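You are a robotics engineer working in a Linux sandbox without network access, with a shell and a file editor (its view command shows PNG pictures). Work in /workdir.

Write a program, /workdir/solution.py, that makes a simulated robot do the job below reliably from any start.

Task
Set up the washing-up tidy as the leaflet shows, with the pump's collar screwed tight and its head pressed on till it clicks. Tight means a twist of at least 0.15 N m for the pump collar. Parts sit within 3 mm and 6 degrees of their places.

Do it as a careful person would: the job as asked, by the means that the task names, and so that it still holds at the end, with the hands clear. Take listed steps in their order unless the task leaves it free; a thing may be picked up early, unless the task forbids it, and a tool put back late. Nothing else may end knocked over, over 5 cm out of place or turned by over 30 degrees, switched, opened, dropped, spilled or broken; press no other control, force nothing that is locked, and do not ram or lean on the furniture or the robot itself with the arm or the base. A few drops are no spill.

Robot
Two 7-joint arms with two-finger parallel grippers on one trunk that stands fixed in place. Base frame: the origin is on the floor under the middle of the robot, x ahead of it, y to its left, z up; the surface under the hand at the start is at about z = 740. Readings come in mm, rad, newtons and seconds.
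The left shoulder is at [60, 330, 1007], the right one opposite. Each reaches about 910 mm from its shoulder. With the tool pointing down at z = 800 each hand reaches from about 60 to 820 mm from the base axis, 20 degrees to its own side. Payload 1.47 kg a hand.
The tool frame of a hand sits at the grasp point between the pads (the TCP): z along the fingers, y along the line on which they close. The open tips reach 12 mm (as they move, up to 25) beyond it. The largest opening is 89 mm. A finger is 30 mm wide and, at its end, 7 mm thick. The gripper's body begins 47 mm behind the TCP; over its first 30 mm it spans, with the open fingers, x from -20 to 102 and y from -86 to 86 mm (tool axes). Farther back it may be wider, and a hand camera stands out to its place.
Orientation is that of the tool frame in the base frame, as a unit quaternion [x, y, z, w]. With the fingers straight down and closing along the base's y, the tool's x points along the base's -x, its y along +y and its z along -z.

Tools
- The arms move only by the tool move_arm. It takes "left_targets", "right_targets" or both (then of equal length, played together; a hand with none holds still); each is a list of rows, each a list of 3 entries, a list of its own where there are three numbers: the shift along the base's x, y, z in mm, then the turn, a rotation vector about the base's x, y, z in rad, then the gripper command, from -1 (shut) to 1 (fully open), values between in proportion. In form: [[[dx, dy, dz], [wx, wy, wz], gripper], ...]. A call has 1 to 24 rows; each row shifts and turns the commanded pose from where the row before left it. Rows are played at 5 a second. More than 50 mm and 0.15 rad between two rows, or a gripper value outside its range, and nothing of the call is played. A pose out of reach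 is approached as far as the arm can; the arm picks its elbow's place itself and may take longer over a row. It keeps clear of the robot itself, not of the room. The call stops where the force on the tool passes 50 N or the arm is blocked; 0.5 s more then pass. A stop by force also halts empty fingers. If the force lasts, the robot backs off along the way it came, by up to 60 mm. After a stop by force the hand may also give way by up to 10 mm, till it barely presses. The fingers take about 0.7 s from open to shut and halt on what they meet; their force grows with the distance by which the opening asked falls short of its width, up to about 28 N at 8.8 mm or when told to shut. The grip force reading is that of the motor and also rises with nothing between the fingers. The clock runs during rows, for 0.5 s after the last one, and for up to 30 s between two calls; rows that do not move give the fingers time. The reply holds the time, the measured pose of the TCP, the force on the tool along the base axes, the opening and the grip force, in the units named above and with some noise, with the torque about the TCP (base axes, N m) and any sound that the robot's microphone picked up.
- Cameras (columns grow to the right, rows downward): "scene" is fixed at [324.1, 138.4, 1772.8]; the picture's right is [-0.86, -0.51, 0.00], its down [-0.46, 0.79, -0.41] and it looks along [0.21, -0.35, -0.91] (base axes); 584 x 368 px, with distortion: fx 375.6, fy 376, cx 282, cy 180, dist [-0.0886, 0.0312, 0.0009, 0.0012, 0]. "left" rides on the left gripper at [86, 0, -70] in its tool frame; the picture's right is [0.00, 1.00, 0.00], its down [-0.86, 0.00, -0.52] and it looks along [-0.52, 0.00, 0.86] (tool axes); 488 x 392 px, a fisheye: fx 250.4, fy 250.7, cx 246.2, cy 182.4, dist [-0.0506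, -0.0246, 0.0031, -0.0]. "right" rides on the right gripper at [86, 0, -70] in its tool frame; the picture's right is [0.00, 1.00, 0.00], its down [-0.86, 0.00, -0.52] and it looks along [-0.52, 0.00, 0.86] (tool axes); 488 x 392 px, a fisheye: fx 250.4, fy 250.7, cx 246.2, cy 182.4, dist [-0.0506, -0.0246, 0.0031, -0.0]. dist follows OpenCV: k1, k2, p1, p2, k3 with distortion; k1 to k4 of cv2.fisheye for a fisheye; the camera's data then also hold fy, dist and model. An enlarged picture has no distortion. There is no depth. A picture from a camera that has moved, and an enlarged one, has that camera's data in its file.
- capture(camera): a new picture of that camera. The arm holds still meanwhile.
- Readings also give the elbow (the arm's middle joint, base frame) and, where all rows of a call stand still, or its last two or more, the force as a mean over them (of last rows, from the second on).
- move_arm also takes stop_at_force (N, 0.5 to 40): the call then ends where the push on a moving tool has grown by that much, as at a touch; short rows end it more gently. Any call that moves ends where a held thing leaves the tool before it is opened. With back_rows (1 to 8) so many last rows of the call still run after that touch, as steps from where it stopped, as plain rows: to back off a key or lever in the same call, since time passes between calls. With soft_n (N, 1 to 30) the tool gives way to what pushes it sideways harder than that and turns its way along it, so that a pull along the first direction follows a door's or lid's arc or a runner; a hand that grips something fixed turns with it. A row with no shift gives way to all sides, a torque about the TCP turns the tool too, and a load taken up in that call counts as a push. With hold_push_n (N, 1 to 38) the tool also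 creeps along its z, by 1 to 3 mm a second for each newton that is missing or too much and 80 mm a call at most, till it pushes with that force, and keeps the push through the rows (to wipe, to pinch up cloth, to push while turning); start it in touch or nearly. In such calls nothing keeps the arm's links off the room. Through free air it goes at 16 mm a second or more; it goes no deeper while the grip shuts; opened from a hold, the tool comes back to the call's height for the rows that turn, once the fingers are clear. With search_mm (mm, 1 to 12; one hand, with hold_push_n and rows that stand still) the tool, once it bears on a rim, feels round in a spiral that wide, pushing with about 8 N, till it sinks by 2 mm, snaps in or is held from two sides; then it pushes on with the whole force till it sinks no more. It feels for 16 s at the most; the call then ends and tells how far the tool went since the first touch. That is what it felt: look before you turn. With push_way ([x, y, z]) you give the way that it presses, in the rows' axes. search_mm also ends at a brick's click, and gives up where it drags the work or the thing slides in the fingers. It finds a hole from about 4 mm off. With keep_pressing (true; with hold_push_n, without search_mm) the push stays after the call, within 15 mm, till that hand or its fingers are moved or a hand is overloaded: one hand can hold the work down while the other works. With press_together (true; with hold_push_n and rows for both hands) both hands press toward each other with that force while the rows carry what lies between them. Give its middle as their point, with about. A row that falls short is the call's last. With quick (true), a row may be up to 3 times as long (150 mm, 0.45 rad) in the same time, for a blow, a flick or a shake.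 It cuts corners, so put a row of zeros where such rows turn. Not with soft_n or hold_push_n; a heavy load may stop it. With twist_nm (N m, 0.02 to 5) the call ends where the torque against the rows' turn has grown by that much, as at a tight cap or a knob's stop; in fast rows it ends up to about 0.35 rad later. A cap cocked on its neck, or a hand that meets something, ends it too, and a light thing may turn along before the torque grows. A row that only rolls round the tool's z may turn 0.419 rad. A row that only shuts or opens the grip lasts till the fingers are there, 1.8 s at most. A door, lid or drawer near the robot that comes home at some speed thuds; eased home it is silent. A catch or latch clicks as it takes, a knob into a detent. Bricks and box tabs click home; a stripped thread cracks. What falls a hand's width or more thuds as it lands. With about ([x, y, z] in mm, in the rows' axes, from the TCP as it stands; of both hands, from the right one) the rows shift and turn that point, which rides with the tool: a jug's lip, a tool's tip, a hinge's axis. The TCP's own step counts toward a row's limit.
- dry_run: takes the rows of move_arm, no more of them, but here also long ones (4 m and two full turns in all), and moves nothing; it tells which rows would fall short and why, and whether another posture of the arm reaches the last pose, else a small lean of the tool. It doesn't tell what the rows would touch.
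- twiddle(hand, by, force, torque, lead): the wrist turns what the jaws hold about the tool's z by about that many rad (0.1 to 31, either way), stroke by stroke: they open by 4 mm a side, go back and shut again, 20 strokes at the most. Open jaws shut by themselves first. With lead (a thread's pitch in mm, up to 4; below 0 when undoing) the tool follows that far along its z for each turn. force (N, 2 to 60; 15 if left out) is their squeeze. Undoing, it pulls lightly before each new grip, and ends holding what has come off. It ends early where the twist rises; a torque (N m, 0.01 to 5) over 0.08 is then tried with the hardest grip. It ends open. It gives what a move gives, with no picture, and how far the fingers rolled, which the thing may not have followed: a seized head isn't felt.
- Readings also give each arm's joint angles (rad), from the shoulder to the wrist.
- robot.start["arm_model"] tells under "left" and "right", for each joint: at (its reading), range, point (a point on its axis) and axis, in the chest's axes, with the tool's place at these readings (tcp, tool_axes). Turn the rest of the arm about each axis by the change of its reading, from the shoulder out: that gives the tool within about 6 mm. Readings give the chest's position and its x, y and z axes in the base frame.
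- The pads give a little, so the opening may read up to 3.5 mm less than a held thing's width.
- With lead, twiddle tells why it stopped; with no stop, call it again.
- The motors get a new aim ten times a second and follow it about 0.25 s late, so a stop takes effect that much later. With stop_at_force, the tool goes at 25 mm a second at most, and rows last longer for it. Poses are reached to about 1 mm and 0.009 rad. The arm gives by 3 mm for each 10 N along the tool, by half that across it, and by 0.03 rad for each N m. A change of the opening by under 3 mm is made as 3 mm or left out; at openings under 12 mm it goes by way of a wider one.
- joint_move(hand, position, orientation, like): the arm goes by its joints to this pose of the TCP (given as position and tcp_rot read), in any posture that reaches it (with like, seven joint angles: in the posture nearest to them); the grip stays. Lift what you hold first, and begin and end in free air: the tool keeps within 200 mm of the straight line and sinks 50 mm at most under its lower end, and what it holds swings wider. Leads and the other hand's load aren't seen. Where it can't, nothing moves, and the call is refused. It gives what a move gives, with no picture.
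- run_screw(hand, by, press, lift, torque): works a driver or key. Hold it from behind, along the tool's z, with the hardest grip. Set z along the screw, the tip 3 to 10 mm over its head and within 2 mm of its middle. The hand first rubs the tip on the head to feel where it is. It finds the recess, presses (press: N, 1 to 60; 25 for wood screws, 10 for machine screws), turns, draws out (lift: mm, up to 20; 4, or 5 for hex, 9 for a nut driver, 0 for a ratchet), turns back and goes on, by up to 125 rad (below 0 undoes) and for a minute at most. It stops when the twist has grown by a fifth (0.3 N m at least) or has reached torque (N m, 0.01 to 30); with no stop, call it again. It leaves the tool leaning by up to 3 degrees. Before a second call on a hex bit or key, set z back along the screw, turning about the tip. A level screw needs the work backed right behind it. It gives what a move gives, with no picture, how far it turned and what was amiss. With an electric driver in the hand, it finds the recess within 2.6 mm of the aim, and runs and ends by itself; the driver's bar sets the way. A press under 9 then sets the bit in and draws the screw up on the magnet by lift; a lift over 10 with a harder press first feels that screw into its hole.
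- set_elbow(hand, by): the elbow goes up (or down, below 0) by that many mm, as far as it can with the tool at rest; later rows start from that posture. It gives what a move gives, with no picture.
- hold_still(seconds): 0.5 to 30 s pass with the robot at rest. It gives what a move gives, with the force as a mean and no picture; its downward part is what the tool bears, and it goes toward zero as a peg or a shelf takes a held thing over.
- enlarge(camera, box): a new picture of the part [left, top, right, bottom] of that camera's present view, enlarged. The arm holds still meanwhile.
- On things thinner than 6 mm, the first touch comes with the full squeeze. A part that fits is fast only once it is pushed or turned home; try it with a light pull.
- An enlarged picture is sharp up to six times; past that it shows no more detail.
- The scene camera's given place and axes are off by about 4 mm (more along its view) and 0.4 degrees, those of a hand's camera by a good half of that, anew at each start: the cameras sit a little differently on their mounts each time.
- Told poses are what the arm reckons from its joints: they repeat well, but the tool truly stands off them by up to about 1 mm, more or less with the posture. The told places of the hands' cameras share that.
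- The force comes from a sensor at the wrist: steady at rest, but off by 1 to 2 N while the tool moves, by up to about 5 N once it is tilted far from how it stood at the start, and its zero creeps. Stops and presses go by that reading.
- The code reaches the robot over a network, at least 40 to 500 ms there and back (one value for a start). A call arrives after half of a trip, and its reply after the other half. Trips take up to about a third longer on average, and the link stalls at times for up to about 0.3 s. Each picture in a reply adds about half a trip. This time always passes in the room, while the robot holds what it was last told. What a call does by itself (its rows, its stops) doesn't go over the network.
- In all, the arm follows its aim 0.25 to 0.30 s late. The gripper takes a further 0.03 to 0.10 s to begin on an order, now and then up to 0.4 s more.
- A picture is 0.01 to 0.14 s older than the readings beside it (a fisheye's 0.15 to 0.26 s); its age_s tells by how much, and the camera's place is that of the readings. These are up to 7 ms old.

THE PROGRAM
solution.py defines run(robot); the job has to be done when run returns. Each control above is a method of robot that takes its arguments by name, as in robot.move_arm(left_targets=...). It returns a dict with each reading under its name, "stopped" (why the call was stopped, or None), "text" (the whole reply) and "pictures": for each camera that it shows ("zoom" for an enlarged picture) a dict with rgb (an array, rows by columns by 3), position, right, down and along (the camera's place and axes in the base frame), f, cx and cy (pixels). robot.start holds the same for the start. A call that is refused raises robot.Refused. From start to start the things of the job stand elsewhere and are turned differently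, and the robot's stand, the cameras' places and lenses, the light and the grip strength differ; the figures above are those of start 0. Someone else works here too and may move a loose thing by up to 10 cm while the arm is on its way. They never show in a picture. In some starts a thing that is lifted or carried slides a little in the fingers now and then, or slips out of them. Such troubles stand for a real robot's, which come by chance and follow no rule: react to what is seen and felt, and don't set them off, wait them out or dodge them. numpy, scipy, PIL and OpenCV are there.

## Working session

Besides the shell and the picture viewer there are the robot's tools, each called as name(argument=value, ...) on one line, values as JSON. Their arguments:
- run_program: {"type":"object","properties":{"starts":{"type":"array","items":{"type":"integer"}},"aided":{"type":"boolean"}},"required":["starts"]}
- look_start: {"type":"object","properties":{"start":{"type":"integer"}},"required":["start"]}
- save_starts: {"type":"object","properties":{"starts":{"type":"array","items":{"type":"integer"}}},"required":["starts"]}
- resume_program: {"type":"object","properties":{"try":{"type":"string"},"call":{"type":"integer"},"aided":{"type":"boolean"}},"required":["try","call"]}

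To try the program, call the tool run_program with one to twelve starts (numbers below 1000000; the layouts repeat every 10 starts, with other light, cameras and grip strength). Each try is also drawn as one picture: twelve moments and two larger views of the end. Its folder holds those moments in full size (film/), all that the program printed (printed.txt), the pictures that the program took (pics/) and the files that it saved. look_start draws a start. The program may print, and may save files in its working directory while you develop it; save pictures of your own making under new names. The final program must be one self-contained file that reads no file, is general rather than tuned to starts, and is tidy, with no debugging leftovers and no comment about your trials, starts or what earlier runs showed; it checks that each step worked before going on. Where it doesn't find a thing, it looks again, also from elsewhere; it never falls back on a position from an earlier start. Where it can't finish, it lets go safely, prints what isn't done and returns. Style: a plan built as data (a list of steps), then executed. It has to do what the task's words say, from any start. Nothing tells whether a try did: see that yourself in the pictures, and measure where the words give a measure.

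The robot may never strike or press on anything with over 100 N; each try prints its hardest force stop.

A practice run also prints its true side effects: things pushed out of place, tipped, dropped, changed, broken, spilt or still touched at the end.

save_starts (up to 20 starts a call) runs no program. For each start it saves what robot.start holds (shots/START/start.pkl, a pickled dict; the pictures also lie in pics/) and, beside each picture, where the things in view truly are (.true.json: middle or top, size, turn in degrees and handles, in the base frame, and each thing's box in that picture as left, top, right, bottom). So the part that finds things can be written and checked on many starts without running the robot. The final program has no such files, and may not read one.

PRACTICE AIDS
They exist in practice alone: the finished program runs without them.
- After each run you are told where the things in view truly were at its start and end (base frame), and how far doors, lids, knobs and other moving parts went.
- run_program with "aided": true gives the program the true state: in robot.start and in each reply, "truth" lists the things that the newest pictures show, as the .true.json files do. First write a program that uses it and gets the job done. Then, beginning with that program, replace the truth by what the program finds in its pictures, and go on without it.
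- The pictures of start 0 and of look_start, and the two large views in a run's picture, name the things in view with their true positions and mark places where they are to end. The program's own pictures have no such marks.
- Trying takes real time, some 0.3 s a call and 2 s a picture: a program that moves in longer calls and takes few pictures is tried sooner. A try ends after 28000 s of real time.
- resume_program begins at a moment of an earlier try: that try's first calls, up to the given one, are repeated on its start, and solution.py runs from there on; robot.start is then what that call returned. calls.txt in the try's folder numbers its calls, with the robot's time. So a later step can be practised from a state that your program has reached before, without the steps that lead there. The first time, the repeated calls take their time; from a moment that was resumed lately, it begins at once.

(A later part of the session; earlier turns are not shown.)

```bash
cd /workdir; cat src/f_room.py
```

```text
# ---------------------------------------------------------------- keeping clear, and choosing paths and grips

FAR = 40.0                                  # gaps wider than this are all alike
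BENCH_FRONT = 270.0                         # nothing stands nearer to the robot than this
HOVER = 9.0                                 # a part is lined up this high over the rim of its seat
DETOUR = 6.0                                # the cost of setting a part down to take it anew


class Room:
    """What an arm has to keep clear of: the bench, its walls, the things on it and the other arm."""

    def __init__(self, things, other_arm, floor, walls):
        self.floor, self.walls = floor, walls
        self.points = np.vstack([carry(thing.pose, thing.skin) for thing in things] + [np.zeros((1, 3))])
        self.top = self.points[:, 2].max()
        self.tree, self.coarse_tree = (cKDTree(self.points[::step], 32, False, balanced_tree=False) for step in (1, 6))
        self.other_arm = other_arm[other_arm[:, 3] > 5]
        self.other_tree = cKDTree(self.other_arm[:, :3])

    def clearance(self, balls):
        """The narrowest gap that each set of balls leaves."""
        centres, radii = balls[..., :3], balls[..., 3]
        gaps = np.minimum(centres[..., 2] - np.where(centres[..., 0] > BENCH_FRONT, self.floor, TABLE) - radii, FAR)
        for radius in np.unique(radii[:1]):
            low = (radii == radius) & (centres[..., 2] < self.top + radius + FAR)
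            tree, reach = (self.coarse_tree, FAR) if radius > 12 else (self.tree, 12)
            gaps[low] = np.minimum(gaps[low], tree.query(centres[low], eps=0.05, distance_upper_bound=radius + reach)[0] - radius)
        big = radii > 5
        to_walls = np.minimum(self.walls[0] - centres[big][:, 0], centres[big][:, 1] - self.walls[1]) - radii[big]
        gaps[big] = np.minimum(gaps[big], np.minimum(to_walls, self.to_other_arm(balls[big]) - 15))
        return gaps.min(axis=-1)

    def to_other_arm(self, balls):
        apart, nearest = self.other_tree.query(balls[..., :3])
        return apart - self.other_arm[nearest, 3] - balls[..., 3]

    def in_sight(self, eyes, points):
        """For each eye, the share of the points that it sees."""
        rays = eyes[:, None] - points
        steps = points[:, None] + unit(rays)[:, :, None] * np.arange(10, 200, 6)[:, None]
        blocked = (self.tree.query(steps, distance_upper_bound=4)[0] < 4).any(axis=2)
        return 1 - (blocked | [screened(eye, points, self.other_arm) for eye in eyes]).mean(axis=1)

    def rise(self, thing, pose):
        """How far the thing has to be lifted to come free of its neighbours."""
        heights = np.arange(25, 150, 10)
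        gaps = self.clearance(moved_balls(shifted(pose, np.outer(heights, Z)), thing.balls))
        return heights[np.argmax(np.minimum(gaps, 8) - heights / 40)]


def strides(a, b):
    """How far apart postures are, in steps of about 2 cm of the arm's sweep."""
    return np.abs(a - b) @ [36, 36, 24, 24, 14, 14, 7]


def waypoints(arm, ends, count):
    """Postures through which a route may lead: drawn back from its ends, or strewn between them and the parked one."""
    seeds = ends.repeat(count, axis=0)
    tools = backed(arm.tools(seeds), CHANCE.uniform(-10, 80, len(seeds)))
    drawn, valid = arm.solve(shifted(tools, CHANCE.normal(60 * Z, (25, 25, 40), (len(seeds), 3))), seeds)
    strewn = CHANCE.dirichlet((0.6, 0.6, 0.6), 4 * count) @ [*ends, np.append(PARKED[:6], ends[:, 6].mean())]
    strewn = np.clip(strewn + CHANCE.normal(0, (0.2, 0.25, 0, 0.2, 0.3, 0.25, 0.3), strewn.shape), LOWEST, HIGHEST)
    return np.vstack([drawn[valid], strewn[strain(strewn) < 4]])


def find_route(arm, room, goal, count=14):
    """Postures that lead the arm to `goal` through free air, or None; more waypoints are drawn where a few don't do."""
    ends = np.array([arm.joints, goal])
    end_gaps = room.clearance(arm.balls(ends))

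    def crowding(postures):
        """For each posture, the cost of passing there; near the ends it need not be much freer than they are."""
        gaps, far = room.clearance(arm.balls(postures)), strides(postures[:, None], ends)
        wanted, least = (np.minimum((end_gaps + gain * far).min(axis=1), most) for gain, most in ((3, 30), (0.8, 14)))
        return np.where(gaps < np.maximum(least - 3, min(1, end_gaps[0] - 1)), np.inf, np.maximum(wanted - gaps, 0) ** 2 / 300)

    if crowding(np.linspace(*ends, int(strides(*ends)) + 3)).sum() < 1:
        return [goal]
    stops = waypoints(arm, ends, count)
    stops = np.vstack([ends, stops[crowding(stops) < 0.3]])
    lengths, tight = strides(stops[:, None], stops), np.maximum(30 - room.clearance(arm.balls(stops)), 0)
    costs, walked, route = 1 + lengths / 60 * (1 + (tight[:, None] + tight) / 4), set(), None
    for _ in range(5 * count):
        before, path = dijkstra(costs, indices=1, return_predecessors=True)[1], [0]
        while path[-1] != 1 and before[0] >= 0:
            path.append(before[path[-1]])
        legs = [leg for leg in itertools.pairwise(path) if leg not in walked]
        for a, b in legs:
            costs[a, b] = costs[b, a] = costs[a, b] + crowding(np.linspace(stops[a], stops[b], int(lengths[a, b]) + 3)).sum()
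        walked.update(legs)
        total = sum(costs[leg] for leg in itertools.pairwise(path))
        if 0 < total < (route[0] if route else np.inf):
            route = total, list(stops[path[1:]])
        if not legs:
            break
    return route[1] if route else find_route(arm, room, goal, 3 * count) if count < 40 and end_gaps[1] > 1 else None


def gap_for(width):
    """The opening with which the fingers go over a thing."""
    return min(round(width + 11), 88)


def rate_grips(arm, room, poses, grips, rise):
    """The cost of reaching in to each grip at each pose and of rising from there; inf where it can't be done."""
    tools = poses @ grips['tool']
    costs = np.full(len(tools), np.inf)
    for width in np.unique(grips['width']):
        wide, shut = hand_balls(gap_for(width)), hand_balls(round(width))
        live = np.flatnonzero((grips['width'] == width) & (tools[:, 2, 2] < 0.1))
        live = live[(carry(tools[live], shut[:, :3])[..., 2] - shut[:, 3]).min(axis=1) > TABLE + 1]
        if not len(live):
            continue
        at, away, above = tools[live], withdrawn(tools[live], grips['stand_off'][live]), shifted(tools[live], rise * Z)
        joints, valid = arm.solve(at)
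        ends = [arm.solve(end, joints) for end in (away, above)]
        for end_joints, end_valid in ends:
            valid &= end_valid & (np.abs(end_joints - joints).max(axis=1) < 0.9)
        gaps = np.where(valid, FAR, -FAR)
        sweeps = [(wide, at), (shut, at), (wide, (2 * at + away) / 3), (wide, (at + 2 * away) / 3), (wide, away),
                  (shut, (2 * at + above) / 3), (shut, (at + 2 * above) / 3), (shut, above)]
        for balls, stations in sweeps:
            free = gaps > 0.8
            gaps[free] = np.minimum(gaps[free], room.clearance(moved_balls(stations[free], balls)))
        for posture in (joints, ends[0][0]) if (gaps > 0.8).any() else ():
            free = gaps > 0.8
            gaps[free] = np.minimum(gaps[free], room.clearance(arm.limb_balls(posture[free])))
        awkward = np.max([strain(posture) for posture in (joints, ends[0][0], ends[1][0])], axis=0)
        lean = angle_between(at[:, :3, 2], -Z) / (35 * DEG)
        costs[live] = np.where(gaps > 0.8, lean ** 2 + awkward + (np.maximum(7 - gaps, 0) / 3.5) ** 2, np.inf)
    return costs


def best_turns(arm, room, thing, poses, grips, rise):
    """For each pose and grip: the least cost over the thing's equal sides, and the pose, so turned, that has it."""
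    variants = np.broadcast_to(np.array(poses)[:, None, None] @ spins(thing.sides), (len(poses), len(grips), thing.sides, 4, 4))
    each = np.broadcast_to(grips[None, :, None], variants.shape[:3])
    costs = rate_grips(arm, room, variants.reshape(-1, 4, 4), each.ravel(), rise).reshape(variants.shape[:3])
    return costs.min(axis=2), np.take_along_axis(variants, costs.argmin(axis=2)[..., None, None, None], axis=2)[:, :, 0]


def rate_seating(arm, room, thing, seat, grips):
    """For each grip: the cost of seating the thing with it, and the thing's pose then."""
    (costs,), (ends,) = best_turns(arm, room, thing, [seat.pose], grips, seat.depth + HOVER + 15)
    lean = angle_between(grips['tool'][:, :3, 2], -Z) / (35 * DEG)
    return np.where(grips['flaw'] < SHAKY, costs + seat.from_above * lean ** 2, np.inf), ends


def stopovers(room, thing, board):
    """Poses on free spots of the board in which the thing lies nearly as upright as now, or more so."""
    spots = carry(board.pose, [(x, y, 10) for x in range(-230, 231, 20) for y in range(-90, 91, 20)])
    taken = room.points[room.points[:, 2] > spots[0, 2] + 3, :2]
    freedom = np.minimum(cKDTree(taken).query(spots[:, :2])[0], 110) - length(spots - thing.middle) / 20
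    best = spots[np.argmax(freedom)]
    second = spots[np.argmax(np.where(length(spots - best) > 200, freedom, -np.inf))]
    rests = [rest for rest in thing.rests if thing.pose[2, 2] - 0.75 < rest[2, 2] < thing.pose[2, 2] + 1.5] or thing.rests
    return np.array([pose_of(spot) @ spin @ rest for spot in (best, second) for rest in rests
                     for spin in spins(8 if abs(rest[2, 2]) < 0.9 else max(8 // thing.sides, 1))])


@dataclass
class Move:
    """How to take a thing and where to put it."""
    cost: float
    arm: Arm
    grip: np.void
    start: np.ndarray   # the thing's pose now, turned so that the grip suits
    end: np.ndarray
    final: bool         # whether `end` is its seat


def ways_to_take(rooms, thing):
    """For each arm that can take the thing, or holds it: its grips, their costs and the poses that suit them, the best first."""
    holder = next((arm for arm in rooms if arm.held is thing), None)
    if holder:
        yield holder, thing.grip(inv(holder.hold), holder.grip['width'], holder.grip['flaw']), np.zeros(1), thing.pose[None]
        return
    for arm, room in rooms.items():
        (costs,), (starts,) = best_turns(arm, room, thing, [thing.pose], thing.grips, room.rise(thing, thing.pose))
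        costs = costs + thing.grips['flaw']
        best = np.argsort(costs)[:np.isfinite(costs).sum()]
        if len(best):
            yield arm, thing.grips[best], costs[best], starts[best]


def onward_costs(rooms, seat, places):
    """For each place, the cost of bringing the part from there to its seat; a guess where that takes a further stopover."""
    thing, onward = seat.part, 30 + 10 * (1 - places[:, 2, 2])
    grips = thing.grips[np.argsort(thing.grips['flaw'] + 3 * thing.grips['tool'][:, 2, 2])[:max(400 // thing.sides, 24)]]
    for arm, room in rooms.items():
        costs = rate_seating(arm, room, thing, seat, grips)[0] + grips['flaw']
        best = np.argsort(costs)[:16]
        onward = np.minimum(onward, (best_turns(arm, room, thing, places, grips[best], 25)[0] + costs[best]).min(axis=1))
    return onward


def plan_move(rooms, seat, board):
    """The best move of a part to its seat, or else to a stopover from where it gets there; None if there is none."""
    thing, takes = seat.part, list(ways_to_take(rooms, seat.part))
    best = Move(np.inf, *[None] * 5)
    for arm, grips, costs, starts in takes:
        for first in range(0, len(grips), 30):
            if costs[first] < best.cost:
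                more, ends = rate_seating(arm, rooms[arm], thing, seat, grips[first:first + 30])
                moves = [Move(costs[first + i] + more[i], arm, grips[first + i], starts[first + i], ends[i], True) for i in range(len(more))]
                best = min([best] + moves, key=attrgetter('cost'))
    if takes and best.cost > DETOUR + 4:
        places = stopovers(next(iter(rooms.values())), thing, board)
        onward = onward_costs(rooms, seat, places)
        for k, (arm, grips, costs, starts) in itertools.product(np.argsort(onward), takes):
            if DETOUR + costs[0] + onward[k] < best.cost:
                (more,), (ends,) = best_turns(arm, rooms[arm], thing, [places[k]], grips[:16], 25)
                moves = [Move(DETOUR + costs[i] + more[i] + onward[k], arm, grips[i], starts[i], ends[i], False) for i in range(len(more))]
                best = min([best] + moves, key=attrgetter('cost'))
    return best if best.arm else None


def plan_view(arm, room, screens, points, unlike, distances, steepness):
    """Postures, the best first, from which the arm's camera sees the points well, from another side than the eyes in `unlike`."""
    middle = points.mean(axis=0)
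    ways = np.array([rot(turn * Z) @ rot(-slope * DEG * Y) @ X for slope in (28, 42, 56, 70, 82) for turn in np.arange(16) * np.pi / 8])
    eyes = np.vstack([middle + distance * ways for distance in distances])
    aims = unit(middle - eyes)
    level = unit(np.cross(aims, Z))
    cameras = pose_of(eyes, np.stack([level, np.cross(aims, level), aims], axis=2))[:, None] @ spins(8) @ turned(-10 * DEG * X)
    joints, valid = arm.solve(cameras.reshape(-1, 4, 4) @ inv(CAMERA))
    joints, eyes, valid = np.vstack([joints, arm.joints]), np.vstack([eyes, (arm.tool @ CAMERA)[:3, 3]]), np.append(valid, True)
    merits = 8 * (1 - screens.in_sight(eyes, points)) + length(eyes - middle) / 200 + (unit(eyes - middle)[:, 2] - steepness) ** 2 * 12
    for eye in unlike:
        merits += (np.maximum(60 * DEG - angle_between(eyes - middle, eye - middle), 0) / (22 * DEG)) ** 2
    seen = carry(inv(arm.tool @ CAMERA), points)
    valid[-1] = (angle_between(seen, unit((0, -0.3, 1))) < 30 * DEG).all()
    costs = np.append(merits[:-1].repeat(8) + 0.8, merits[-1]) + strain(joints) + np.abs(joints - arm.joints).max(axis=1) / 4
    best = [i for i in np.argsort(np.where(valid, costs, np.inf))[:150] if valid[i]]
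    balls = arm.balls(joints[best])
    costs = (costs[best] + (np.maximum(FAR - room.clearance(balls), 0) / 6) ** 2
             + (np.maximum(120 - room.to_other_arm(balls).min(axis=1), 0) / 40) ** 2)
    return [joints[best[i]] for i in np.argsort(costs)[:4] if costs[i] < 30]
```

```bash
cd /workdir; cat src/g_rig.py src/h_sight.py
```

```text
# ---------------------------------------------------------------- moving and looking

UNSEEN = TABLE + 235                # till the bench has been looked over, things are taken to stand this high
WALLS = np.array([420, -595])       # the bench's back and side wall, from the tray's middle


class Setback(Exception):
    """Something didn't go as meant; the step is taken up anew."""


class Refusal(Setback):
    """The robot refused a call."""


class Rig:
    """The robot with its arms, and what is known of the things on the bench."""

    def __init__(self, robot):
        self.robot, self.things = robot, make_things()
        self.seats = make_seats(self.things)
        self.arms = [Arm(hand, robot.start) for hand in ('left', 'right')]
        self.floor = UNSEEN     # the hands stay above this
        self.settled = True
        self.clicks = 0         # how many have been heard

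    @contextmanager
    def keeping_above(self, floor):
        self.floor = floor
        try:
            yield
        finally:
            self.floor = TABLE if self.things.leaflet.pose is not None else UNSEEN

    def other(self, arm):
        return self.arms[arm is self.arms[0]]

    def placed(self, *but):
        """The things whose poses are known, but for these."""
        return [thing for thing in vars(self.things).values() if thing.pose is not None and thing not in but]

    def seats_of(self, thing):
        """Those seats and holders of a thing whose places are known."""
        return [seat for seat in vars(self.seats).values() if seat.part is thing and {seat.base, seat.frame} <= set(self.placed())]

    def homes(self, thing):
        """For each of them, the poses in which it may be there."""
        return [seat.likely_poses for seat in self.seats_of(thing)]

    def room(self, arm, *but, parked=False):
        """The arm's surroundings without its load and the things named, if need be with the other arm taken as parked."""
        other = self.other(arm)
        balls = other.balls((PARKED if parked else other.joints)[None])[0]
        return Room(self.placed(arm.held, *but), balls, self.floor, self.walls(arm))

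    def walls(self, arm):
        """Where the walls are; till the tray shows that, the arm goes no farther out than it has to."""
        if self.things.tray.pose is not None:
            return WALLS + self.things.tray.pose[:2, 3]
        limbs = arm.limb_balls(arm.joints[None])[0]
        return 950, min(-520, (limbs[:, 1] - limbs[:, 3]).min() - FAR)

    def call(self, control, **arguments):
        """Runs a control that gives readings, and tells why it was stopped, if it was."""
        try:
            reply = getattr(self.robot, control)(**arguments)
        except self.robot.Refused as refusal:
            log('   refused', control, refusal)  # dev
            raise Refusal(f'{control} was refused: {refusal}') from refusal
        watch_reply(self, control, arguments, reply)  # dev
        self.settled = control == 'hold_still'
        self.clicks += any(word in reply['text'].partition('heard:')[2] for word in ('snap', 'click'))
        for arm in self.arms:
            arm.read(reply)
        for arm in self.arms:
            if arm.held and arm.opening < 2:
                thing, arm.held = arm.held, None
                thing.lose()
                raise Setback(f'the {thing.name} slipped out of the fingers')
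        return reply['stopped']

    def play(self, arm, rows, **options):
        """Plays (shift, turn) rows with the gripper as it is told to be."""
        rows = [[list(map(float, shift)), list(map(float, turn)), arm.order] for shift, turn in rows]
        for first in range(0, len(rows), 24):
            stopped = self.call('move_arm', **{f'{arm.hand}_targets': rows[first:first + 24]}, **options)
            if stopped:
                return stopped
        return None

    def slide(self, arm, target, step=20.0, **options):
        """Moves the tool along a straight line, by `step` mm a row."""
        twist = twist_between(arm.tool, target, np.zeros(3))
        count = int(max(length(twist[:3]) / step, length(twist[3:]) / 0.08)) + 1
        return self.play(arm, [(twist[:3] / count, twist[3:] / count)] * count, **options)

    def open_to(self, arm, opening):
        arm.held, arm.order = None, float(np.clip(opening / 44 - 1, -1, 1))
        self.play(arm, [(np.zeros(3), np.zeros(3))])

    def take_posture(self, arm, joints, tool=None, halvings=2):
        tool = arm.tools(joints[None])[0] if tool is None else tool
        try:
            stopped = self.call('joint_move', hand=arm.hand, position=tool[:3, 3].tolist(), like=joints.tolist(),
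                                orientation=Rotation.from_matrix(tool[:3, :3]).as_quat().tolist())
        except Refusal:
            if not halvings:
                raise
            self.take_posture(arm, (arm.joints + joints) / 2, halvings=halvings - 1)
            return self.take_posture(arm, joints, tool, halvings - 1)
        if np.abs(arm.joints - joints).max() > 0.25: log('   posture', np.round(joints, 2), 'got', arm.joints)  # dev
        if stopped:
            raise Setback(f'the {arm.hand} arm was stopped on its way: {stopped}')

    def follow(self, arm, route, tool=None):
        for joints in route[:-1]:
            self.take_posture(arm, joints)
        self.take_posture(arm, route[-1], tool)

    def park(self, arm):
        if np.abs(arm.joints - PARKED)[:6].max() > 0.1:
            route = find_route(arm, self.room(arm), np.append(PARKED[:6], np.clip(arm.joints[6], -2.5, 2.5)))
            if route is None:
                raise Setback(f'the {arm.hand} arm has no free way back')
            self.follow(arm, route)

    def travel(self, arm, tool, work):
        """Brings the tool through free air to a pose from which it can slide on to the pose `work`."""
        at_work, _ = arm.solve(work[None])
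        (joints,), _ = arm.solve(tool[None], at_work)
        if self.room(arm).to_other_arm(arm.balls(np.vstack([at_work, np.linspace(arm.joints, joints, 12)]))).min() < 60:
            self.park(self.other(arm))
        route = find_route(arm, self.room(arm), joints)
        if route is None:
            self.park(self.other(arm))
            route = find_route(arm, self.room(arm), joints)
        if route is None:
            raise Setback(f'the {arm.hand} arm has no free way there')
        self.follow(arm, route, tool)

    def snap(self, arm, points):
        """An enlarged picture of these points from where the camera is, or None if it doesn't face them."""
        lens, local = arm.lens, carry(inv(arm.tool @ CAMERA), points)
        angle = angle_between(local, Z)
        bent = angle * (1 + sum(k * angle ** (2 * i + 2) for i, k in enumerate(lens['dist'])))
        pixels = unit(local[:, :2]) * (lens['f'] * bent)[:, None] + (lens['cx'], lens['cy'])
        centre, half = (pixels.min(axis=0) + pixels.max(axis=0)) / 2, np.clip(np.ptp(pixels, axis=0).max() / 2, 30, 150)
        size = np.array(lens['rgb'].shape[1::-1])
        if (centre < 0).any() or (centre > size).any():
            return None
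        centre = np.clip(centre, half + 1, size - half - 1)
        if not self.settled:
            self.call('hold_still', seconds=0.5)
        reply = self.robot.enlarge(camera=arm.hand, box=[int(v) for v in (*(centre - half), *(centre + half))])
        balls = np.vstack([each.balls(each.joints[None], loaded=False)[0] for each in self.arms])
        return View(reply['pictures']['zoom'], arm, balls)

    def watch(self, arm, points, unlike=(), but=(), distances=(270, 370, 470), steepness=0.72):
        """Brings the camera to where it sees the points well, and tells whether it got there."""
        room = self.room(arm)
        for joints in plan_view(arm, room, self.room(arm, *but), points, unlike, distances, steepness):
            if np.array_equal(joints, arm.joints):
                return True
            route = find_route(arm, room, joints)
            if route:
                self.follow(arm, route)
                return True
        return False


# ---------------------------------------------------------------- finding and measuring the things

TALLEST = TABLE + 170                           # no part stands higher
AREA = np.array([(-270, -560), (370, 500)])     # where parts may lie, from the tray's middle
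TILES = [(-70, -280), (220, -280), (220, 0), (-70, 0), (-70, 290), (220, 290)]


def corners(thing, margin, pose=None):
    """The corners of the box round a thing."""
    box = zip(thing.mesh.points.min(axis=0) - margin, thing.mesh.points.max(axis=0) + margin)
    return carry(thing.pose if pose is None else pose, list(itertools.product(*box)))


def landmarks(thing, pose=None):
    return carry(thing.pose if pose is None else pose, thing.balls[5::10, :3])


def patch(centre, half):
    """Points spread over a square of the bench."""
    return np.array([(centre[0] + a, centre[1] + b, TABLE + 20) for a, b in itertools.product((-half, 0, half), repeat=2)])


def nearer_arm(rig, point):
    return min(rig.arms, key=lambda arm: abs(arm.pivots[0, 1] - point[1]))


def two_views(rig, points, frame, but, worker=None):
    """Pictures of `frame` by both cameras, from different sides; a worker's camera stays where it is."""
    if worker is None:
        worker = nearer_arm(rig, points.mean(axis=0))
        if length((rig.other(worker).tool[:3, 3] - points.mean(axis=0))[:2]) < 150:
            rig.park(rig.other(worker))
        rig.watch(worker, points, but=but)
    rig.watch(rig.other(worker), points, [(worker.tool @ CAMERA)[:3, 3]], but)
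    views = [view for view in (rig.snap(rig.other(worker), frame), rig.snap(worker, frame)) if view]
    if not views:
        raise Setback('neither camera faces the work')
    return views


def identify(rig, thing, pose, worker=None):
    """Takes a close look at where a thing is thought to lie; gives its best fit there or near by, if any is convincing."""
    views = two_views(rig, landmarks(thing, pose), corners(thing, 22, pose), thing.stack, worker)
    search = Search(thing, views, rig.placed(thing))
    rivals = search.candidates(carry(pose, thing.mesh.middle)[:2] + [[-30], [30]], rig.homes(thing), 2400)
    return search.best([pose] + rivals[:4])


def confirm(rig, thing, worker):
    """Sees that a thing still lies about where it did, and takes its pose anew."""
    guess = identify(rig, thing, thing.pose, worker)
    if guess is None:
        thing.lose()
        raise Setback(f'the {thing.name} is not where it was')
    thing.move_to(guess.pose)


def single_out(rig, thing, poses):
    """Looks closely at up to three of these places, till one shows the thing plainly; it takes the best pose seen."""
    guesses = []
    for _ in range(3):
        if poses and not any(guess.score > PLAIN for guess in guesses):
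            guesses += filter(None, [identify(rig, thing, poses[0])])
            poses = [pose for pose in poses if length(carry(pose - poses[0], thing.mesh.middle)) > 25]
    if guesses:
        thing.move_to(max(guesses, key=attrgetter('score')).pose)


def look_over(rig, centre, earlier):
    """Pictures a square of the bench from above, from another side than the earlier pictures of it."""
    arm = nearer_arm(rig, centre)
    if abs(rig.other(arm).tool[1, 3] - centre[1]) < 330:
        rig.park(rig.other(arm))
    rig.watch(arm, patch(centre, 80), [view.eye for view in earlier], [rig.things.tray], (400, 470), 0.95)
    return [view for view in [rig.snap(arm, patch(centre, 165))] if view]


def seek(rig, things):
    """Looks for lost things: first round where they last were, then all over the bench, then from other sides."""
    middle = (rig.things.tray.last if rig.things.tray.pose is None else rig.things.tray.pose)[:2, 3]
    nearby = [tuple(carry(thing.last, thing.mesh.middle)[:2]) for thing in things if thing.last is not None]
    tiles, pictures = [tuple(middle + tile) for tile in TILES], {}
    for arm in rig.arms:
        rig.park(arm)
    with rig.keeping_above(TALLEST):
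        for centres in filter(None, [2 * nearby, tiles, tiles, tiles]):
            for centre in centres:
                pictures[centre] = pictures.get(centre, []) + look_over(rig, centre, pictures.get(centre, []))
            views = sum(pictures.values(), [])
            if centres is tiles:
                measure(rig, [Guess(thing, thing.pose, GROUNDED) for thing in (rig.things.board, rig.things.leaflet)], views)
            for thing in (thing for thing in things if thing.pose is None and views):
                poses = Search(thing, views, rig.placed()).candidates(middle + AREA, rig.homes(thing))
                log('  seek', thing.name, [(carry(p, thing.mesh.middle).round().tolist(), round(MERITS[id(p)], 2)) for p in poses[:3]])  # dev
                holders = [seat.pose for seat in rig.seats_of(thing) if seat.base is rig.things.board and thing.last is None]
                single_out(rig, thing, holders + poses)
            if all(thing.pose is not None for thing in things):
                return


def need(rig, *things):
    """Makes sure that the poses of these things are known."""
    for thing in things:
        if thing.pose is None:
            seek(rig, [thing])
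        if thing.pose is None:
            raise Setback(f'the {thing.name} is not to be found')


def overview(rig):
    """Finds the board, the tray and the leaflet in wide pictures from high up."""
    fixtures, views = (rig.things.board, rig.things.tray, rig.things.leaflet), []
    for _ in range(3):
        for arm in rig.arms:
            centre = (640, 0.35 * arm.pivots[0, 1])
            rig.park(rig.other(arm))
            rig.watch(arm, patch(centre, 100), [view.eye for view in views if view.arm is arm], (), (520, 600), 0.9)
            views += [view for view in [rig.snap(arm, patch(centre, 330))] if view]
            arm.white = np.median([view.rgb[::4, ::4] for view in views if view.arm is arm], axis=(0, 1, 2))
        for thing in (thing for thing in fixtures if thing.pose is None):
            search = Search(thing, views, rig.placed())
            guess = search.best(search.candidates(BENCH, count=30000)[:4])
            thing.pose = guess and search.relief.settle(thing, levelled(guess.pose, thing.mesh.middle)[None])[0]
        if all(thing.pose is not None for thing in fixtures):
            return
    raise Setback('the board, the tray and the leaflet are not all in sight')


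def calibrate(rig):
    """Finds how the cameras sit on their mounts, from pictures of the tray from six sides."""
    tray, views = rig.things.tray, []
    for _, arm in itertools.product(range(3), rig.arms):
        rig.park(rig.other(arm))
        rig.watch(arm, landmarks(tray), [view.eye for view in views if view.arm is arm], [tray], (280, 340))
        views += [view for view in [rig.snap(arm, corners(tray, 12))] if view]
    guess, = fit([Guess(tray, tray.pose, GROUNDED * [1, 1, 0.25, 1, 1, 1])], views, [], WIDE + FINE, True, 500)
    show(guess, views, [])  # dev
    for arm in rig.arms: log('   mount', np.round(twist_between(np.eye(4), arm.mount, np.zeros(3)) * [1, 1, 1, 57.3, 57.3, 57.3], 2))  # dev
    if guess.score < SURE:
        tray.lose()
        raise Setback('the tray is not where it seemed to be')
    tray.pose = guess.pose


def survey(rig):
    things = rig.things
    with rig.keeping_above(UNSEEN):
        overview(rig)
    with rig.keeping_above(TALLEST):
        calibrate(rig)
    seek(rig, [things.barrel, things.rail, things.flask, things.cradle, things.brush, things.dish, things.head, things.collar])


def measure(rig, guesses, views):
    """Fits the guesses to the views together. Things that fit take their new poses; the others are given back."""
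    others = [(thing.mesh, thing.pose) for thing in rig.placed(*(guess.thing for guess in guesses))]
    for guess in guesses:
        guess.pose = refit(guess, views, others + [other.body for other in guesses if other is not guess]).pose
    fit(guesses, views, others, FINE[1:])
    for guess in guesses: show(guess, views, others + [g.body for g in guesses if g is not guess], guess.score < KEPT)  # dev
    for guess in reversed(guesses):
        if guess.score > KEPT:
            guess.thing.move_to(guess.pose)
    for arm in rig.arms:
        if arm.held:
            arm.hold = inv(arm.tool) @ arm.held.pose
    return [guess.thing for guess in guesses if guess.score <= KEPT]


def guess_hold(arm):
    """A guess at the pose of what is held, which may have slid or swung between the pads."""
    twists = [np.hstack([-sag * Z, side * swing * DEG * arm.tool[:3, 1]])
              for swing, sag in ((7, 0), (7, 8), (18, 0), (18, 8), (36, 0), (36, 8), (60, 0), (85, 0)) for side in (-1, 1)]
    return Guess(arm.held, arm.held.pose, LOOSE, [twisted(arm.held.pose, twist, arm.tool[:3, 3]) for twist in twists])


def guess_lean(thing):
    """A guess at the pose of a thing that was stood up and may have tipped."""
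    return Guess(thing, thing.pose, LOOSE, [thing.pose @ turned(5 * DEG * axis) for axis in (X, Y, -X, -Y)])


def guess_upright(thing):
    return Guess(thing, levelled(thing.pose, thing.mesh.middle), LEVEL)


def seat_views(rig, seat, worker=None):
    """Two pictures of a part and the rim of its seat."""
    rim = carry(seat.pose, list(itertools.product((-25, 25), (-25, 25), (seat.depth - 15, seat.depth))))
    points = np.vstack([landmarks(seat.part)[::2], rim[1::2] + 8 * Z])
    return two_views(rig, points, np.vstack([corners(seat.part, 10), rim]), seat.part.stack, worker)


def inspect(rig, seat, worker=None):
    """Measures a part against its seat and tells whether it sits there."""
    part, base = seat.part, seat.base
    views = seat_views(rig, seat, worker)
    unseen = measure(rig, [guess_lean(part), guess_upright(base)], views)
    for thing in unseen:
        thing.lose()
    if unseen:
        raise Setback(f'the {unseen[0].name} is not seen in its place')
    log('   seated miss', np.round(seat.miss * [1, 1, 1, 57.3, 57.3, 57.3], 1), seat.holds)  # dev
    base.riders = [rider for rider in base.riders if rider is not part] + [part] * bool(seat.holds)
    return seat.holds
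```

```bash
cd /workdir; cat src/j_job.py; cat dev/hooks.py dev/build.py dev/ed.py
```

```text
# ---------------------------------------------------------------- handling the parts

TIGHT = 0.23        # the twist to which the collar is screwed, in N m
PITCH = 3.0         # of its thread


def come_near(rig, arm, at, grip):
    """Brings the hand, opened for a grip, to where it can slide in to the pose `at`."""
    rig.open_to(arm, gap_for(grip['width']))
    rig.travel(arm, withdrawn(at, grip['stand_off']), at)


def close_on(rig, arm, thing, at, grip):
    """Slides the fingers round a thing, shuts them and checks that they hold it."""
    blocked = rig.slide(arm, withdrawn(at, grip['stand_off'] - 12), 5, stop_at_force=6)
    if not blocked and rig.slide(arm, at, 4, stop_at_force=5):
        rig.slide(arm, withdrawn(arm.tool, 1.5))
    blocked = length((arm.tool - at)[:3, 3]) > 4.5
    if not blocked:
        rig.open_to(arm, 0)
    log('   gripped', arm.opening, 'of', grip['width'], 'off', np.round(twist_between(at, arm.tool, np.zeros(3))[:3], 1), 'force', arm.force)  # dev
    if blocked or abs(arm.opening - grip['width'] + 1) > 3.5:
        let_go(rig, arm, grip)
        thing.lose()
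        raise Setback(f'the fingers missed the {thing.name}')


def let_go(rig, arm, grip):
    rig.open_to(arm, gap_for(grip['width']))
    rig.slide(arm, withdrawn(arm.tool, grip['stand_off']), 5, stop_at_force=12)


def pick_up(rig, thing, move):
    """Takes a last look at a thing, lifts it and measures how it lies in the fingers; False if it is not as planned."""
    arm, grip, thing.pose = move.arm, move.grip, move.start
    come_near(rig, arm, move.start @ grip['tool'], grip)
    confirm(rig, thing, arm)
    change = twist_between(move.start, thing.pose, thing.mesh.middle)
    if length(change[:3]) > 5 or length(change[3:]) > 9 * DEG:
        log('   changed', np.round(change, 2))  # dev
        return False
    close_on(rig, arm, thing, thing.pose @ grip['tool'], grip)
    rise = rig.room(arm, thing).rise(thing, thing.pose)
    arm.held, arm.hold, arm.grip, arm.source = thing, inv(arm.tool) @ thing.pose, grip, arm.tool
    if rig.slide(arm, shifted(arm.tool, rise * Z), 5, stop_at_force=12):
        release_at(rig, arm, arm.source)
        thing.lose()
        raise Setback(f'the {thing.name} does not come free')
    views = two_views(rig, landmarks(thing), corners(thing, 18), [thing], arm)
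    if measure(rig, [guess_hold(arm)], views):
        raise Setback(f'the {thing.name} is not seen in the fingers')
    return True


def lower(rig, arm, at, height):
    """Lowers the tool to `at`, gently from that height on, till its load bears; tells how far above `at` that was."""
    for above, step, force in ((height, 4, 6), (3, 3, 6), (-8, 1, 4)):
        if arm.tool[2, 3] > at[2, 3] + above and rig.slide(arm, shifted(at, above * Z), step, stop_at_force=force):
            break
    log('   bears at', np.round(twist_between(at, arm.tool, np.zeros(3)) * [1, 1, 1, 57.3, 57.3, 57.3], 1), 'force', arm.force)  # dev
    return arm.tool[2, 3] - at[2, 3]


def release_at(rig, arm, at):
    lower(rig, arm, at, 10)
    let_go(rig, arm, arm.grip)


def set_down(rig, arm, at):
    """Carries the load to where the tool has the pose `at`, and leaves it there."""
    rig.travel(arm, shifted(at, rig.room(arm).rise(arm.held, at @ arm.hold) * Z), at)
    release_at(rig, arm, at)


def line_up(rig, arm, seat):
    """Holds the load just over its seat, lined up by sight, and gives the tool's pose that seats it."""
    for _ in range(4):
        views = seat_views(rig, seat, arm)
        unseen = measure(rig, [guess_hold(arm), guess_upright(seat.base)], views)
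        if seat.base in unseen:
            seat.base.lose()
        if unseen:
            raise Setback(f'the {unseen[0].name} is not seen where it should be')
        miss, at = seat.miss, seat.nearest @ inv(arm.hold)
        log('   miss', np.round(miss * [1, 1, 1, 57.3, 57.3, 57.3], 1))  # dev
        rig.slide(arm, shifted(at, (seat.depth + HOVER) * Z), 5, stop_at_force=6)
        if length(miss[:2]) < 3 and length(miss[3:]) < 3 * DEG:
            return at
    raise Setback(f'the {seat.part.name} does not stay in line')


def push_down(rig, arm, depth, most):
    """Presses straight down in small steps till a click, that depth or that many newtons; then eases off."""
    touch, unloaded, clicks = arm.tool, arm.force, rig.clicks
    for _ in range(14):
        sunk = touch[2, 3] - arm.tool[2, 3]
        if rig.clicks > clicks or sunk > depth or arm.force[2] - unloaded[2] > most:
            break
        rig.slide(arm, shifted(touch, -(sunk + 3) * Z), 1.5)
        log('   push', np.round((arm.tool - touch)[:3, 3], 1), arm.force - unloaded, rig.clicks)  # dev
    for _ in range(4):
        if arm.force[2] - unloaded[2] > 3:
            rig.slide(arm, shifted(arm.tool, (arm.force - unloaded) * (0.25, 0.25, 0.55)), 3)
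            log('   ease', np.round((arm.tool - touch)[:3, 3], 1), arm.force - unloaded)  # dev


def sink_in(rig, arm, seat, at, asides):
    """Lowers the load into its seat and tells whether it went in.

    Where it catches on the rim, it is lowered again from where the hand has given way to, then from the spots aside.
    """
    for aside in [np.zeros(3), *asides]:
        for _ in range(3):
            short = lower(rig, arm, shifted(at, aside), seat.depth + 2.5)
            if seat.push and short < seat.depth + 3:
                push_down(rig, arm, short + 2, seat.push)
            if arm.tool[2, 3] - at[2, 3] < seat.entered:
                return True
            aside = (arm.tool - at)[:3, 3] * (1, 1, 0)
        rig.slide(arm, shifted(at, aside + (seat.depth + 5) * Z), 5, stop_at_force=12)
    return False


def put_in(rig, seat, move):
    """Carries the load to its seat and lowers it in; where it stands on the rim, it is lined up anew."""
    arm, hover = move.arm, (seat.depth + HOVER) * Z
    at = move.end @ inv(arm.hold)
    rig.travel(arm, shifted(at, hover + 15 * Z), at)
    for asides in ([], fan(1.4 * X, Z, 6), fan(2.6 * Y, Z, 9)):
        rig.slide(arm, shifted(at, hover), 5, stop_at_force=6)
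        at = line_up(rig, arm, seat)
        at = meddle(at, seat, len(asides))  # dev
        if sink_in(rig, arm, seat, at, asides):
            return let_go(rig, arm, move.grip)
    raise Setback(f'the {seat.part.name} does not go in')


def next_move(rig, seat):
    move = plan_move({arm: rig.room(arm, seat.part, parked=True) for arm in rig.arms}, seat, rig.things.board)
    if move is None:
        raise Setback(f'there is no way to move the {seat.part.name}')
    log('  move', seat.part.name, describe(move))  # dev
    return move


def fit_part(rig, seat):
    """Brings a part to its seat, if need be by way of the board, and sees that it sits."""
    need(rig, seat.frame, seat.base, seat.part)
    if length(seat.miss[:3]) < 15 and inspect(rig, seat):
        return
    for _ in range(5):
        if not pick_up(rig, seat.part, next_move(rig, seat)):
            continue
        move = next_move(rig, seat)
        if not move.final:
            set_down(rig, move.arm, move.end @ inv(move.arm.hold))
            continue
        put_in(rig, seat, move)
        if inspect(rig, seat, move.arm):
            return
    raise Setback(f'the {seat.part.name} does not get to its place')


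def come_over(rig, seat, grips):
    """Brings a hand straight over a part on the pump's axis; gives the arm, the grip and the pose to slide down to."""
    def upright():
        return pose_of(seat.part.middle, seat.nearest[:3, :3] @ facing) @ pose_of(-seat.part.mesh.middle)

    facing = rot(-seat.miss[5] * Z)
    rated = [(best_turns(arm, rig.room(arm, seat.part, parked=True), seat.part, [upright()], grips, 25), arm) for arm in rig.arms]
    ((costs,), (poses,)), arm = min(rated, key=lambda pair: pair[0][0].min())
    if not np.isfinite(costs.min()):
        raise Setback(f'no hand gets over the {seat.part.name}')
    grip, pose = grips[np.argmin(costs)], poses[np.argmin(costs)]
    come_near(rig, arm, pose @ grip['tool'], grip)
    if not inspect(rig, seat, arm):
        raise Setback(f'the {seat.part.name} has come off')
    return arm, grip, shifted(pose, seat.part.middle - carry(pose, seat.part.mesh.middle)) @ grip['tool']


def top_grips(thing):
    return thing.grips[(thing.grips['flaw'] == 0) & (thing.grips['tool'][:, 2, 2] < -0.999)]


def screw_on(rig, seat):
    """Puts the collar on the flask's neck and turns it till the twist rises."""
    if seat.part not in seat.base.riders or seat.part.pose is None or seat.base.pose is None:
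        fit_part(rig, seat)
    arm, grip, at = come_over(rig, seat, top_grips(seat.part))
    close_on(rig, arm, seat.part, at, grip)
    stopped = rig.call('twiddle', hand=arm.hand, by=22, force=20, torque=TIGHT, lead=PITCH)
    seat.part.pose = shifted(seat.part.pose, (arm.tool[2, 3] - at[2, 3]) * Z)
    let_go(rig, arm, grip)
    if not inspect(rig, seat, arm) or 'torque' not in (stopped or '') or seat.miss[2] < -3:
        raise Setback(f'the {seat.part.name} is not tight yet')


def press_on(rig, seat):
    """Puts the head on the pump's stem; unless it has clicked by then, the finger tips press it home."""
    clicks = rig.clicks
    fit_part(rig, seat)
    if rig.clicks == clicks or seat.miss[2] < -3:
        top = pose_of((seat.part.mesh.points[:, 2].max() + tip_length(0)) * Z, UPSIDE_DOWN)
        arm, grip, at = come_over(rig, seat, np.concatenate([seat.part.grip(spin @ top, 0) for spin in spins(ROUND)]))
        rig.open_to(arm, 0)
        lower(rig, arm, at, 6)
        push_down(rig, arm, seat.loose + 4, 36)
        rig.slide(arm, shifted(at, 25 * Z))
        if not inspect(rig, seat, arm) or seat.miss[2] < -3:
            raise Setback(f'the {seat.part.name} is not home yet')


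def turn_true(rig, seat):
    """Turns the head on its stem till the spout points as the leaflet shows."""
    need(rig, seat.frame, seat.base, seat.part)
    for _ in range(3):
        if abs(seat.miss[5]) < 3.5 * DEG:
            return
        arm, grip, at = come_over(rig, seat, top_grips(seat.part))
        close_on(rig, arm, seat.part, at, grip)
        turn = np.hstack([np.zeros(5), seat.miss[5]])
        rig.slide(arm, twisted(arm.tool, turn, arm.tool[:3, 3]))
        seat.part.pose = twisted(seat.part.pose, turn, arm.tool[:3, 3])
        let_go(rig, arm, grip)
        inspect(rig, seat, arm)
    raise Setback(f'the {seat.part.name} does not stay turned')


def look_all_over(rig, *seats):
    """Looks at the finished tidy, and sees to any part that no longer sits."""
    tray = rig.things.tray
    need(rig, tray, *(seat.part for seat in seats))
    points = np.vstack([landmarks(seat.part)[::6] for seat in seats])
    views = two_views(rig, points, np.vstack([corners(thing, 5) for thing in tray.stack]), tray.stack)
    unseen = measure(rig, [Guess(thing, thing.pose, LEVEL) for thing in [seat.part for seat in reversed(seats)] + [tray]], views)
    for seat in seats:
        log('   final', seat.part.name, np.round(seat.miss * [1, 1, 1, 57.3, 57.3, 57.3], 1), seat.holds, seat.part in unseen)  # dev
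    for seat in [seat for seat in seats if seat.part in unseen or not seat.holds]:
        fit_part(rig, seat)


def draw_back(rig):
    for arm in rig.arms:
        rig.park(arm)


def clear_hands(rig):
    """Puts back what is held, or at least down, and draws the hands away from the bench."""
    for arm in sorted(rig.arms, key=lambda arm: arm.held is not None):
        thing = arm.held
        with suppress(Setback):
            if arm.tool[2, 3] < TALLEST + 40:
                rig.slide(arm, shifted(arm.tool, (rig.room(arm).rise(thing, thing.pose) if thing else 50) * Z), 5, stop_at_force=8)
            if thing:
                set_down(rig, arm, arm.source)
        with suppress(Setback):
            if arm.held:
                release_at(rig, arm, shifted(arm.tool, (TABLE - carry(thing.pose, thing.feet)[:, 2].min()) * Z))
            rig.park(arm)
        if thing:
            thing.lose()


# ---------------------------------------------------------------- the plan

TRIES = 6


@dataclass
class Step:
    title: str
    action: callable
    seats: tuple = ()


def make_plan(seats):
    return [Step('find the tray and the parts', survey),
            Step('set the sponge cradle into the middle pocket', fit_part, (seats.cradle,)),
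            Step('set the brush dish into the round pocket', fit_part, (seats.dish,)),
            Step('stand the brush in its dish', fit_part, (seats.brush,)),
            Step('stand the flask in the square pocket', fit_part, (seats.flask,)),
            Step('hang the pump barrel in the flask', fit_part, (seats.barrel,)),
            Step('screw the collar on tight', screw_on, (seats.collar,)),
            Step('press the pump head on till it clicks', press_on, (seats.head,)),
            Step('point the spout at the cradle', turn_true, (seats.head,)),
            Step('stand the cloth rail in its holes', fit_part, (seats.rail,)),
            Step('check that all still sits', look_all_over, (seats.cradle, seats.dish, seats.brush, seats.flask, seats.head, seats.rail)),
            Step('draw the hands back', draw_back)]


def perform(rig, step):
    """Carries out a step, beginning it anew after a setback; tells whether it was done."""
    for _ in range(TRIES):
        try:
            step.action(rig, *step.seats)
            return True
        except Setback as setback:
            print(f'{step.title}: {setback}')
            clear_hands(rig)
    return False


def run(robot):
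    robot = Counted(robot)  # dev
    rig = Rig(robot)
    rig = maybe_resumed(rig)  # dev
    plan = make_plan(rig.seats)
    for done, step in enumerate(plan):
        if skip_step(rig, done, step): continue  # dev
        if not perform(rig, step):
            print('Not done:', '; '.join(step.title for step in plan[done:]))
            verdict(rig)  # dev
            return
    print('The washing-up tidy is set up.')
    verdict(rig)  # dev


# ======================================================== development only
import pickle, time, re, os, traceback
from PIL import Image
np.set_printoptions(suppress=True, linewidth=200, precision=2)
SHOWN, MERITS, NOTED, LAST = [], {}, [], {}
_LOG = []
def log(*a):
    if not _LOG: _LOG.append(open('log.txt', 'w') if not os.getcwd().rstrip('/') == '/workdir' else __import__('sys').stdout)
    print(*a, file=_LOG[0], flush=True)
_print = print
def print(*a, **k):
    if 'file' not in k and _LOG and _LOG[0].name == 'log.txt': log('>>>', *a)
    _print(*a, **k)
def describe(m):
    a, b = m.start @ m.grip['tool'], m.end @ m.grip['tool']
    f = lambda t: 'tilt %.0f az %.0f cam %.0f' % (angle_between(t[:3, 2], -Z) / DEG, heading(t[:3, 2]) / DEG, heading(t[:3, 0]) / DEG)
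    return '%s cost %.1f w %.0f flaw %.1f final %s | %s -> %s at %s up %s' % (m.arm.hand, m.cost, m.grip['width'], m.grip['flaw'], m.final, f(a), f(b), np.round(m.end[:3, 3]), np.round(m.end[:3, 2], 1))
def overlay(v, mesh, pose, others):
    im = np.clip(v.rgb * 1.3, 0, 255).astype('u1').copy()
    for u in v.project(carry(pose, v.outline(mesh, pose, 300, others)[0]))[0]:
        cv2.circle(im, (int(round(u[0])), int(round(u[1]))), 1, (255, 0, 255), -1)
    up = -v.pose[2, :2]
    k = int(round(np.arctan2(up[0], up[1]) / (np.pi / 2))) % 4
    return np.ascontiguousarray(np.rot90(im, -k))
def note(search, g):
    NOTED.append('t%.0f s%.2f g%.0f c%.2f' % (angle_between(g.pose[:3, 2], Z) / DEG, g.score, g.gain, search.rate(g.pose[None], 2.0)[1][0]))
def show(g, views, others, bad=False):
    n = len(SHOWN); SHOWN.append(g.thing.name)
    log('   [%d]%s %s mid %s tilt %.1f yaw %.1f score %.2f %s share %s moved %.1f' % (n, ' BAD' * bool(bad), g.thing.name, np.round(g.middle, 1), angle_between(g.pose[:3, 2], Z) / DEG, heading(g.pose[:3, 0]) / DEG, g.score, g.scores, g.shares,
        length(g.middle - g.thing.middle) if g.thing.pose is not None else -1), '{%s}' % ' | '.join(NOTED) if len(NOTED) > 1 or (bad and NOTED) else '')
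    NOTED.clear()
    if views and _LOG[0].name == 'log.txt':
        os.makedirs('fits', exist_ok=True)
        Image.fromarray(np.hstack([cv2.resize(overlay(v, *g.body, others), (488, 488)) for v in views[:6]])).save('fits/%03d.jpg' % n, quality=88)
        pickle.dump(dict(name=g.thing.name, pose=g.pose, views=[v.raw for v in views], poses={k: t.pose for k, t in vars(LAST['rig'].things).items()}, mounts={a.hand: a.mount for a in LAST['rig'].arms}, whites={a.hand: a.white for a in LAST['rig'].arms}), open('fits/%03d.pkl' % n, 'wb'))
_V0 = View.__init__
def _vinit(s, p, a, b):
    _V0(s, p, a, b); s.raw = dict(hand=a.hand, pic={k: v for k, v in p.items() if k != 'rgb'}, png=cv2.imencode('.png', p['rgb'])[1], balls=b.astype('f4'))
View.__init__ = _vinit
NAMES = {'tidy tray': 'tray', 'tidy parts board': 'board', 'sponge cradle': 'cradle', 'brush dish': 'dish', 'palm brush': 'brush', 'square flask': 'flask', 'pump barrel': 'barrel', 'pump collar': 'collar', 'pump head': 'head', 'cloth rail': 'rail'}
def watch_reply(rig, control, arguments, reply):
    LAST['t'] = reply.get('t'); LAST['rig'] = rig
    heard = reply['text'].partition('heard:')[2].split('\n')[0]
    stop = reply['stopped'] or ''
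    if heard or (stop and not ('as much as was asked' in stop and arguments.get('stop_at_force', 0) <= 4)) or control == 'twiddle' or 'search_mm' in arguments:
        extra = [l for l in reply['text'].split('\n') if re.match('fingers|strokes|search|felt', l)]
        log('   ! call %d t %.0f' % (rig.robot.n, reply['t']), control, arguments.get('stop_at_force', ''), stop[:150], 'HEARD' * bool(heard), heard, *extra)
        if 'search_mm' in arguments: log(reply['text'].split('\n')[-3:])
class Counted:
    def __init__(s, robot): s.r, s.n, s.start, s.Refused = robot, 0, robot.start, robot.Refused
    def __getattr__(s, name):
        f = getattr(s.r, name)
        def g(**k):
            r = f(**k); s.n += 1
            return r
        return g
RESUME = None
def skip_step(rig, k, step):
    if RESUME and k < RESUME['step']: return True
    st = {'poses': {n: t.pose for n, t in vars(rig.things).items()}, 'lasts': {n: t.last for n, t in vars(rig.things).items()}, 'riders': {n: [r.name for r in t.riders] for n, t in vars(rig.things).items()},
          'mounts': [a.mount for a in rig.arms], 'whites': [a.white for a in rig.arms], 'orders': [a.order for a in rig.arms], 'joints': [a.joints for a in rig.arms], 'call': rig.robot.n, 'step': k,
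          'start': {n: v for n, v in rig.robot.start.items() if n != 'pictures'}, 'lens': {a.hand: {**a.lens, 'rgb': np.zeros(a.lens['rgb'].shape[:2] + (0,))} for a in rig.arms}}
    pickle.dump(st, open('state%d.pkl' % k, 'wb')); log('STEP', k, step.title, 'call', rig.robot.n, 't', LAST.get('t'), 'cpu %.0f' % time.process_time())
def restore(robot, st):
    robot.start = {**st['start'], 'pictures': st['lens']}; robot.n = st['call']
    rig = Rig(robot); by = {t.name: t for t in vars(rig.things).values()}
    for n, p in st['poses'].items():
        t = getattr(rig.things, n); t.pose, t.last, t.riders = p, st['lasts'][n], [by[r] for r in st['riders'][n]]
    for a, m, o, w, j in zip(rig.arms, st['mounts'], st['orders'], st['whites'], st['joints']): a.mount, a.order, a.white, a.joints = m, o, w, j; a.tool = a.tools(j[None])[0]
    rig.floor = TABLE; LAST['rig'] = rig
    return rig
def maybe_resumed(rig):
    log('start')
    if not RESUME: return rig
    rig = restore(rig.robot, RESUME); rig.call('hold_still', seconds=0.5)
    return rig
def meddle(at, seat, attempt): return at
def verdict(rig): log('END call', rig.robot.n, 't', LAST.get('t'), 'cpu %.0f' % time.process_time())
import sys, glob, re, pickle
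final = '--final' in sys.argv
text = ''.join(open(f).read() for f in sorted(glob.glob('/workdir/src/*.py')))
if final:
    text = ''.join(l for l in text.splitlines(True) if not l.rstrip().endswith('# dev'))
else:
    text += open('/workdir/dev/hooks.py').read()
    for f in sys.argv[1:]:
        if f.endswith('.pkl'):
            text += 'RESUME = pickle.loads(%r)\n' % open(f, 'rb').read(); print('resume at call', pickle.load(open(f, 'rb'))['call'])
        else: text += open(f).read()
open('/workdir/solution.py', 'w').write(text)
compile(text, 'solution.py', 'exec'); print(len(text.splitlines()), 'lines')
def sub(f, a, b, n=1):
    f = '/workdir/src/' + f
    t = open(f).read(); assert t.count(a) >= 1, (f, a); open(f, 'w').write(t.replace(a, b) if n == 0 else t.replace(a, b, n))
def between(f, a, b, new):
    f = '/workdir/src/' + f
    t = open(f).read(); i = t.index(a); j = t.index(b, i) if b else len(t); open(f, 'w').write(t[:i] + new + t[j:])
```

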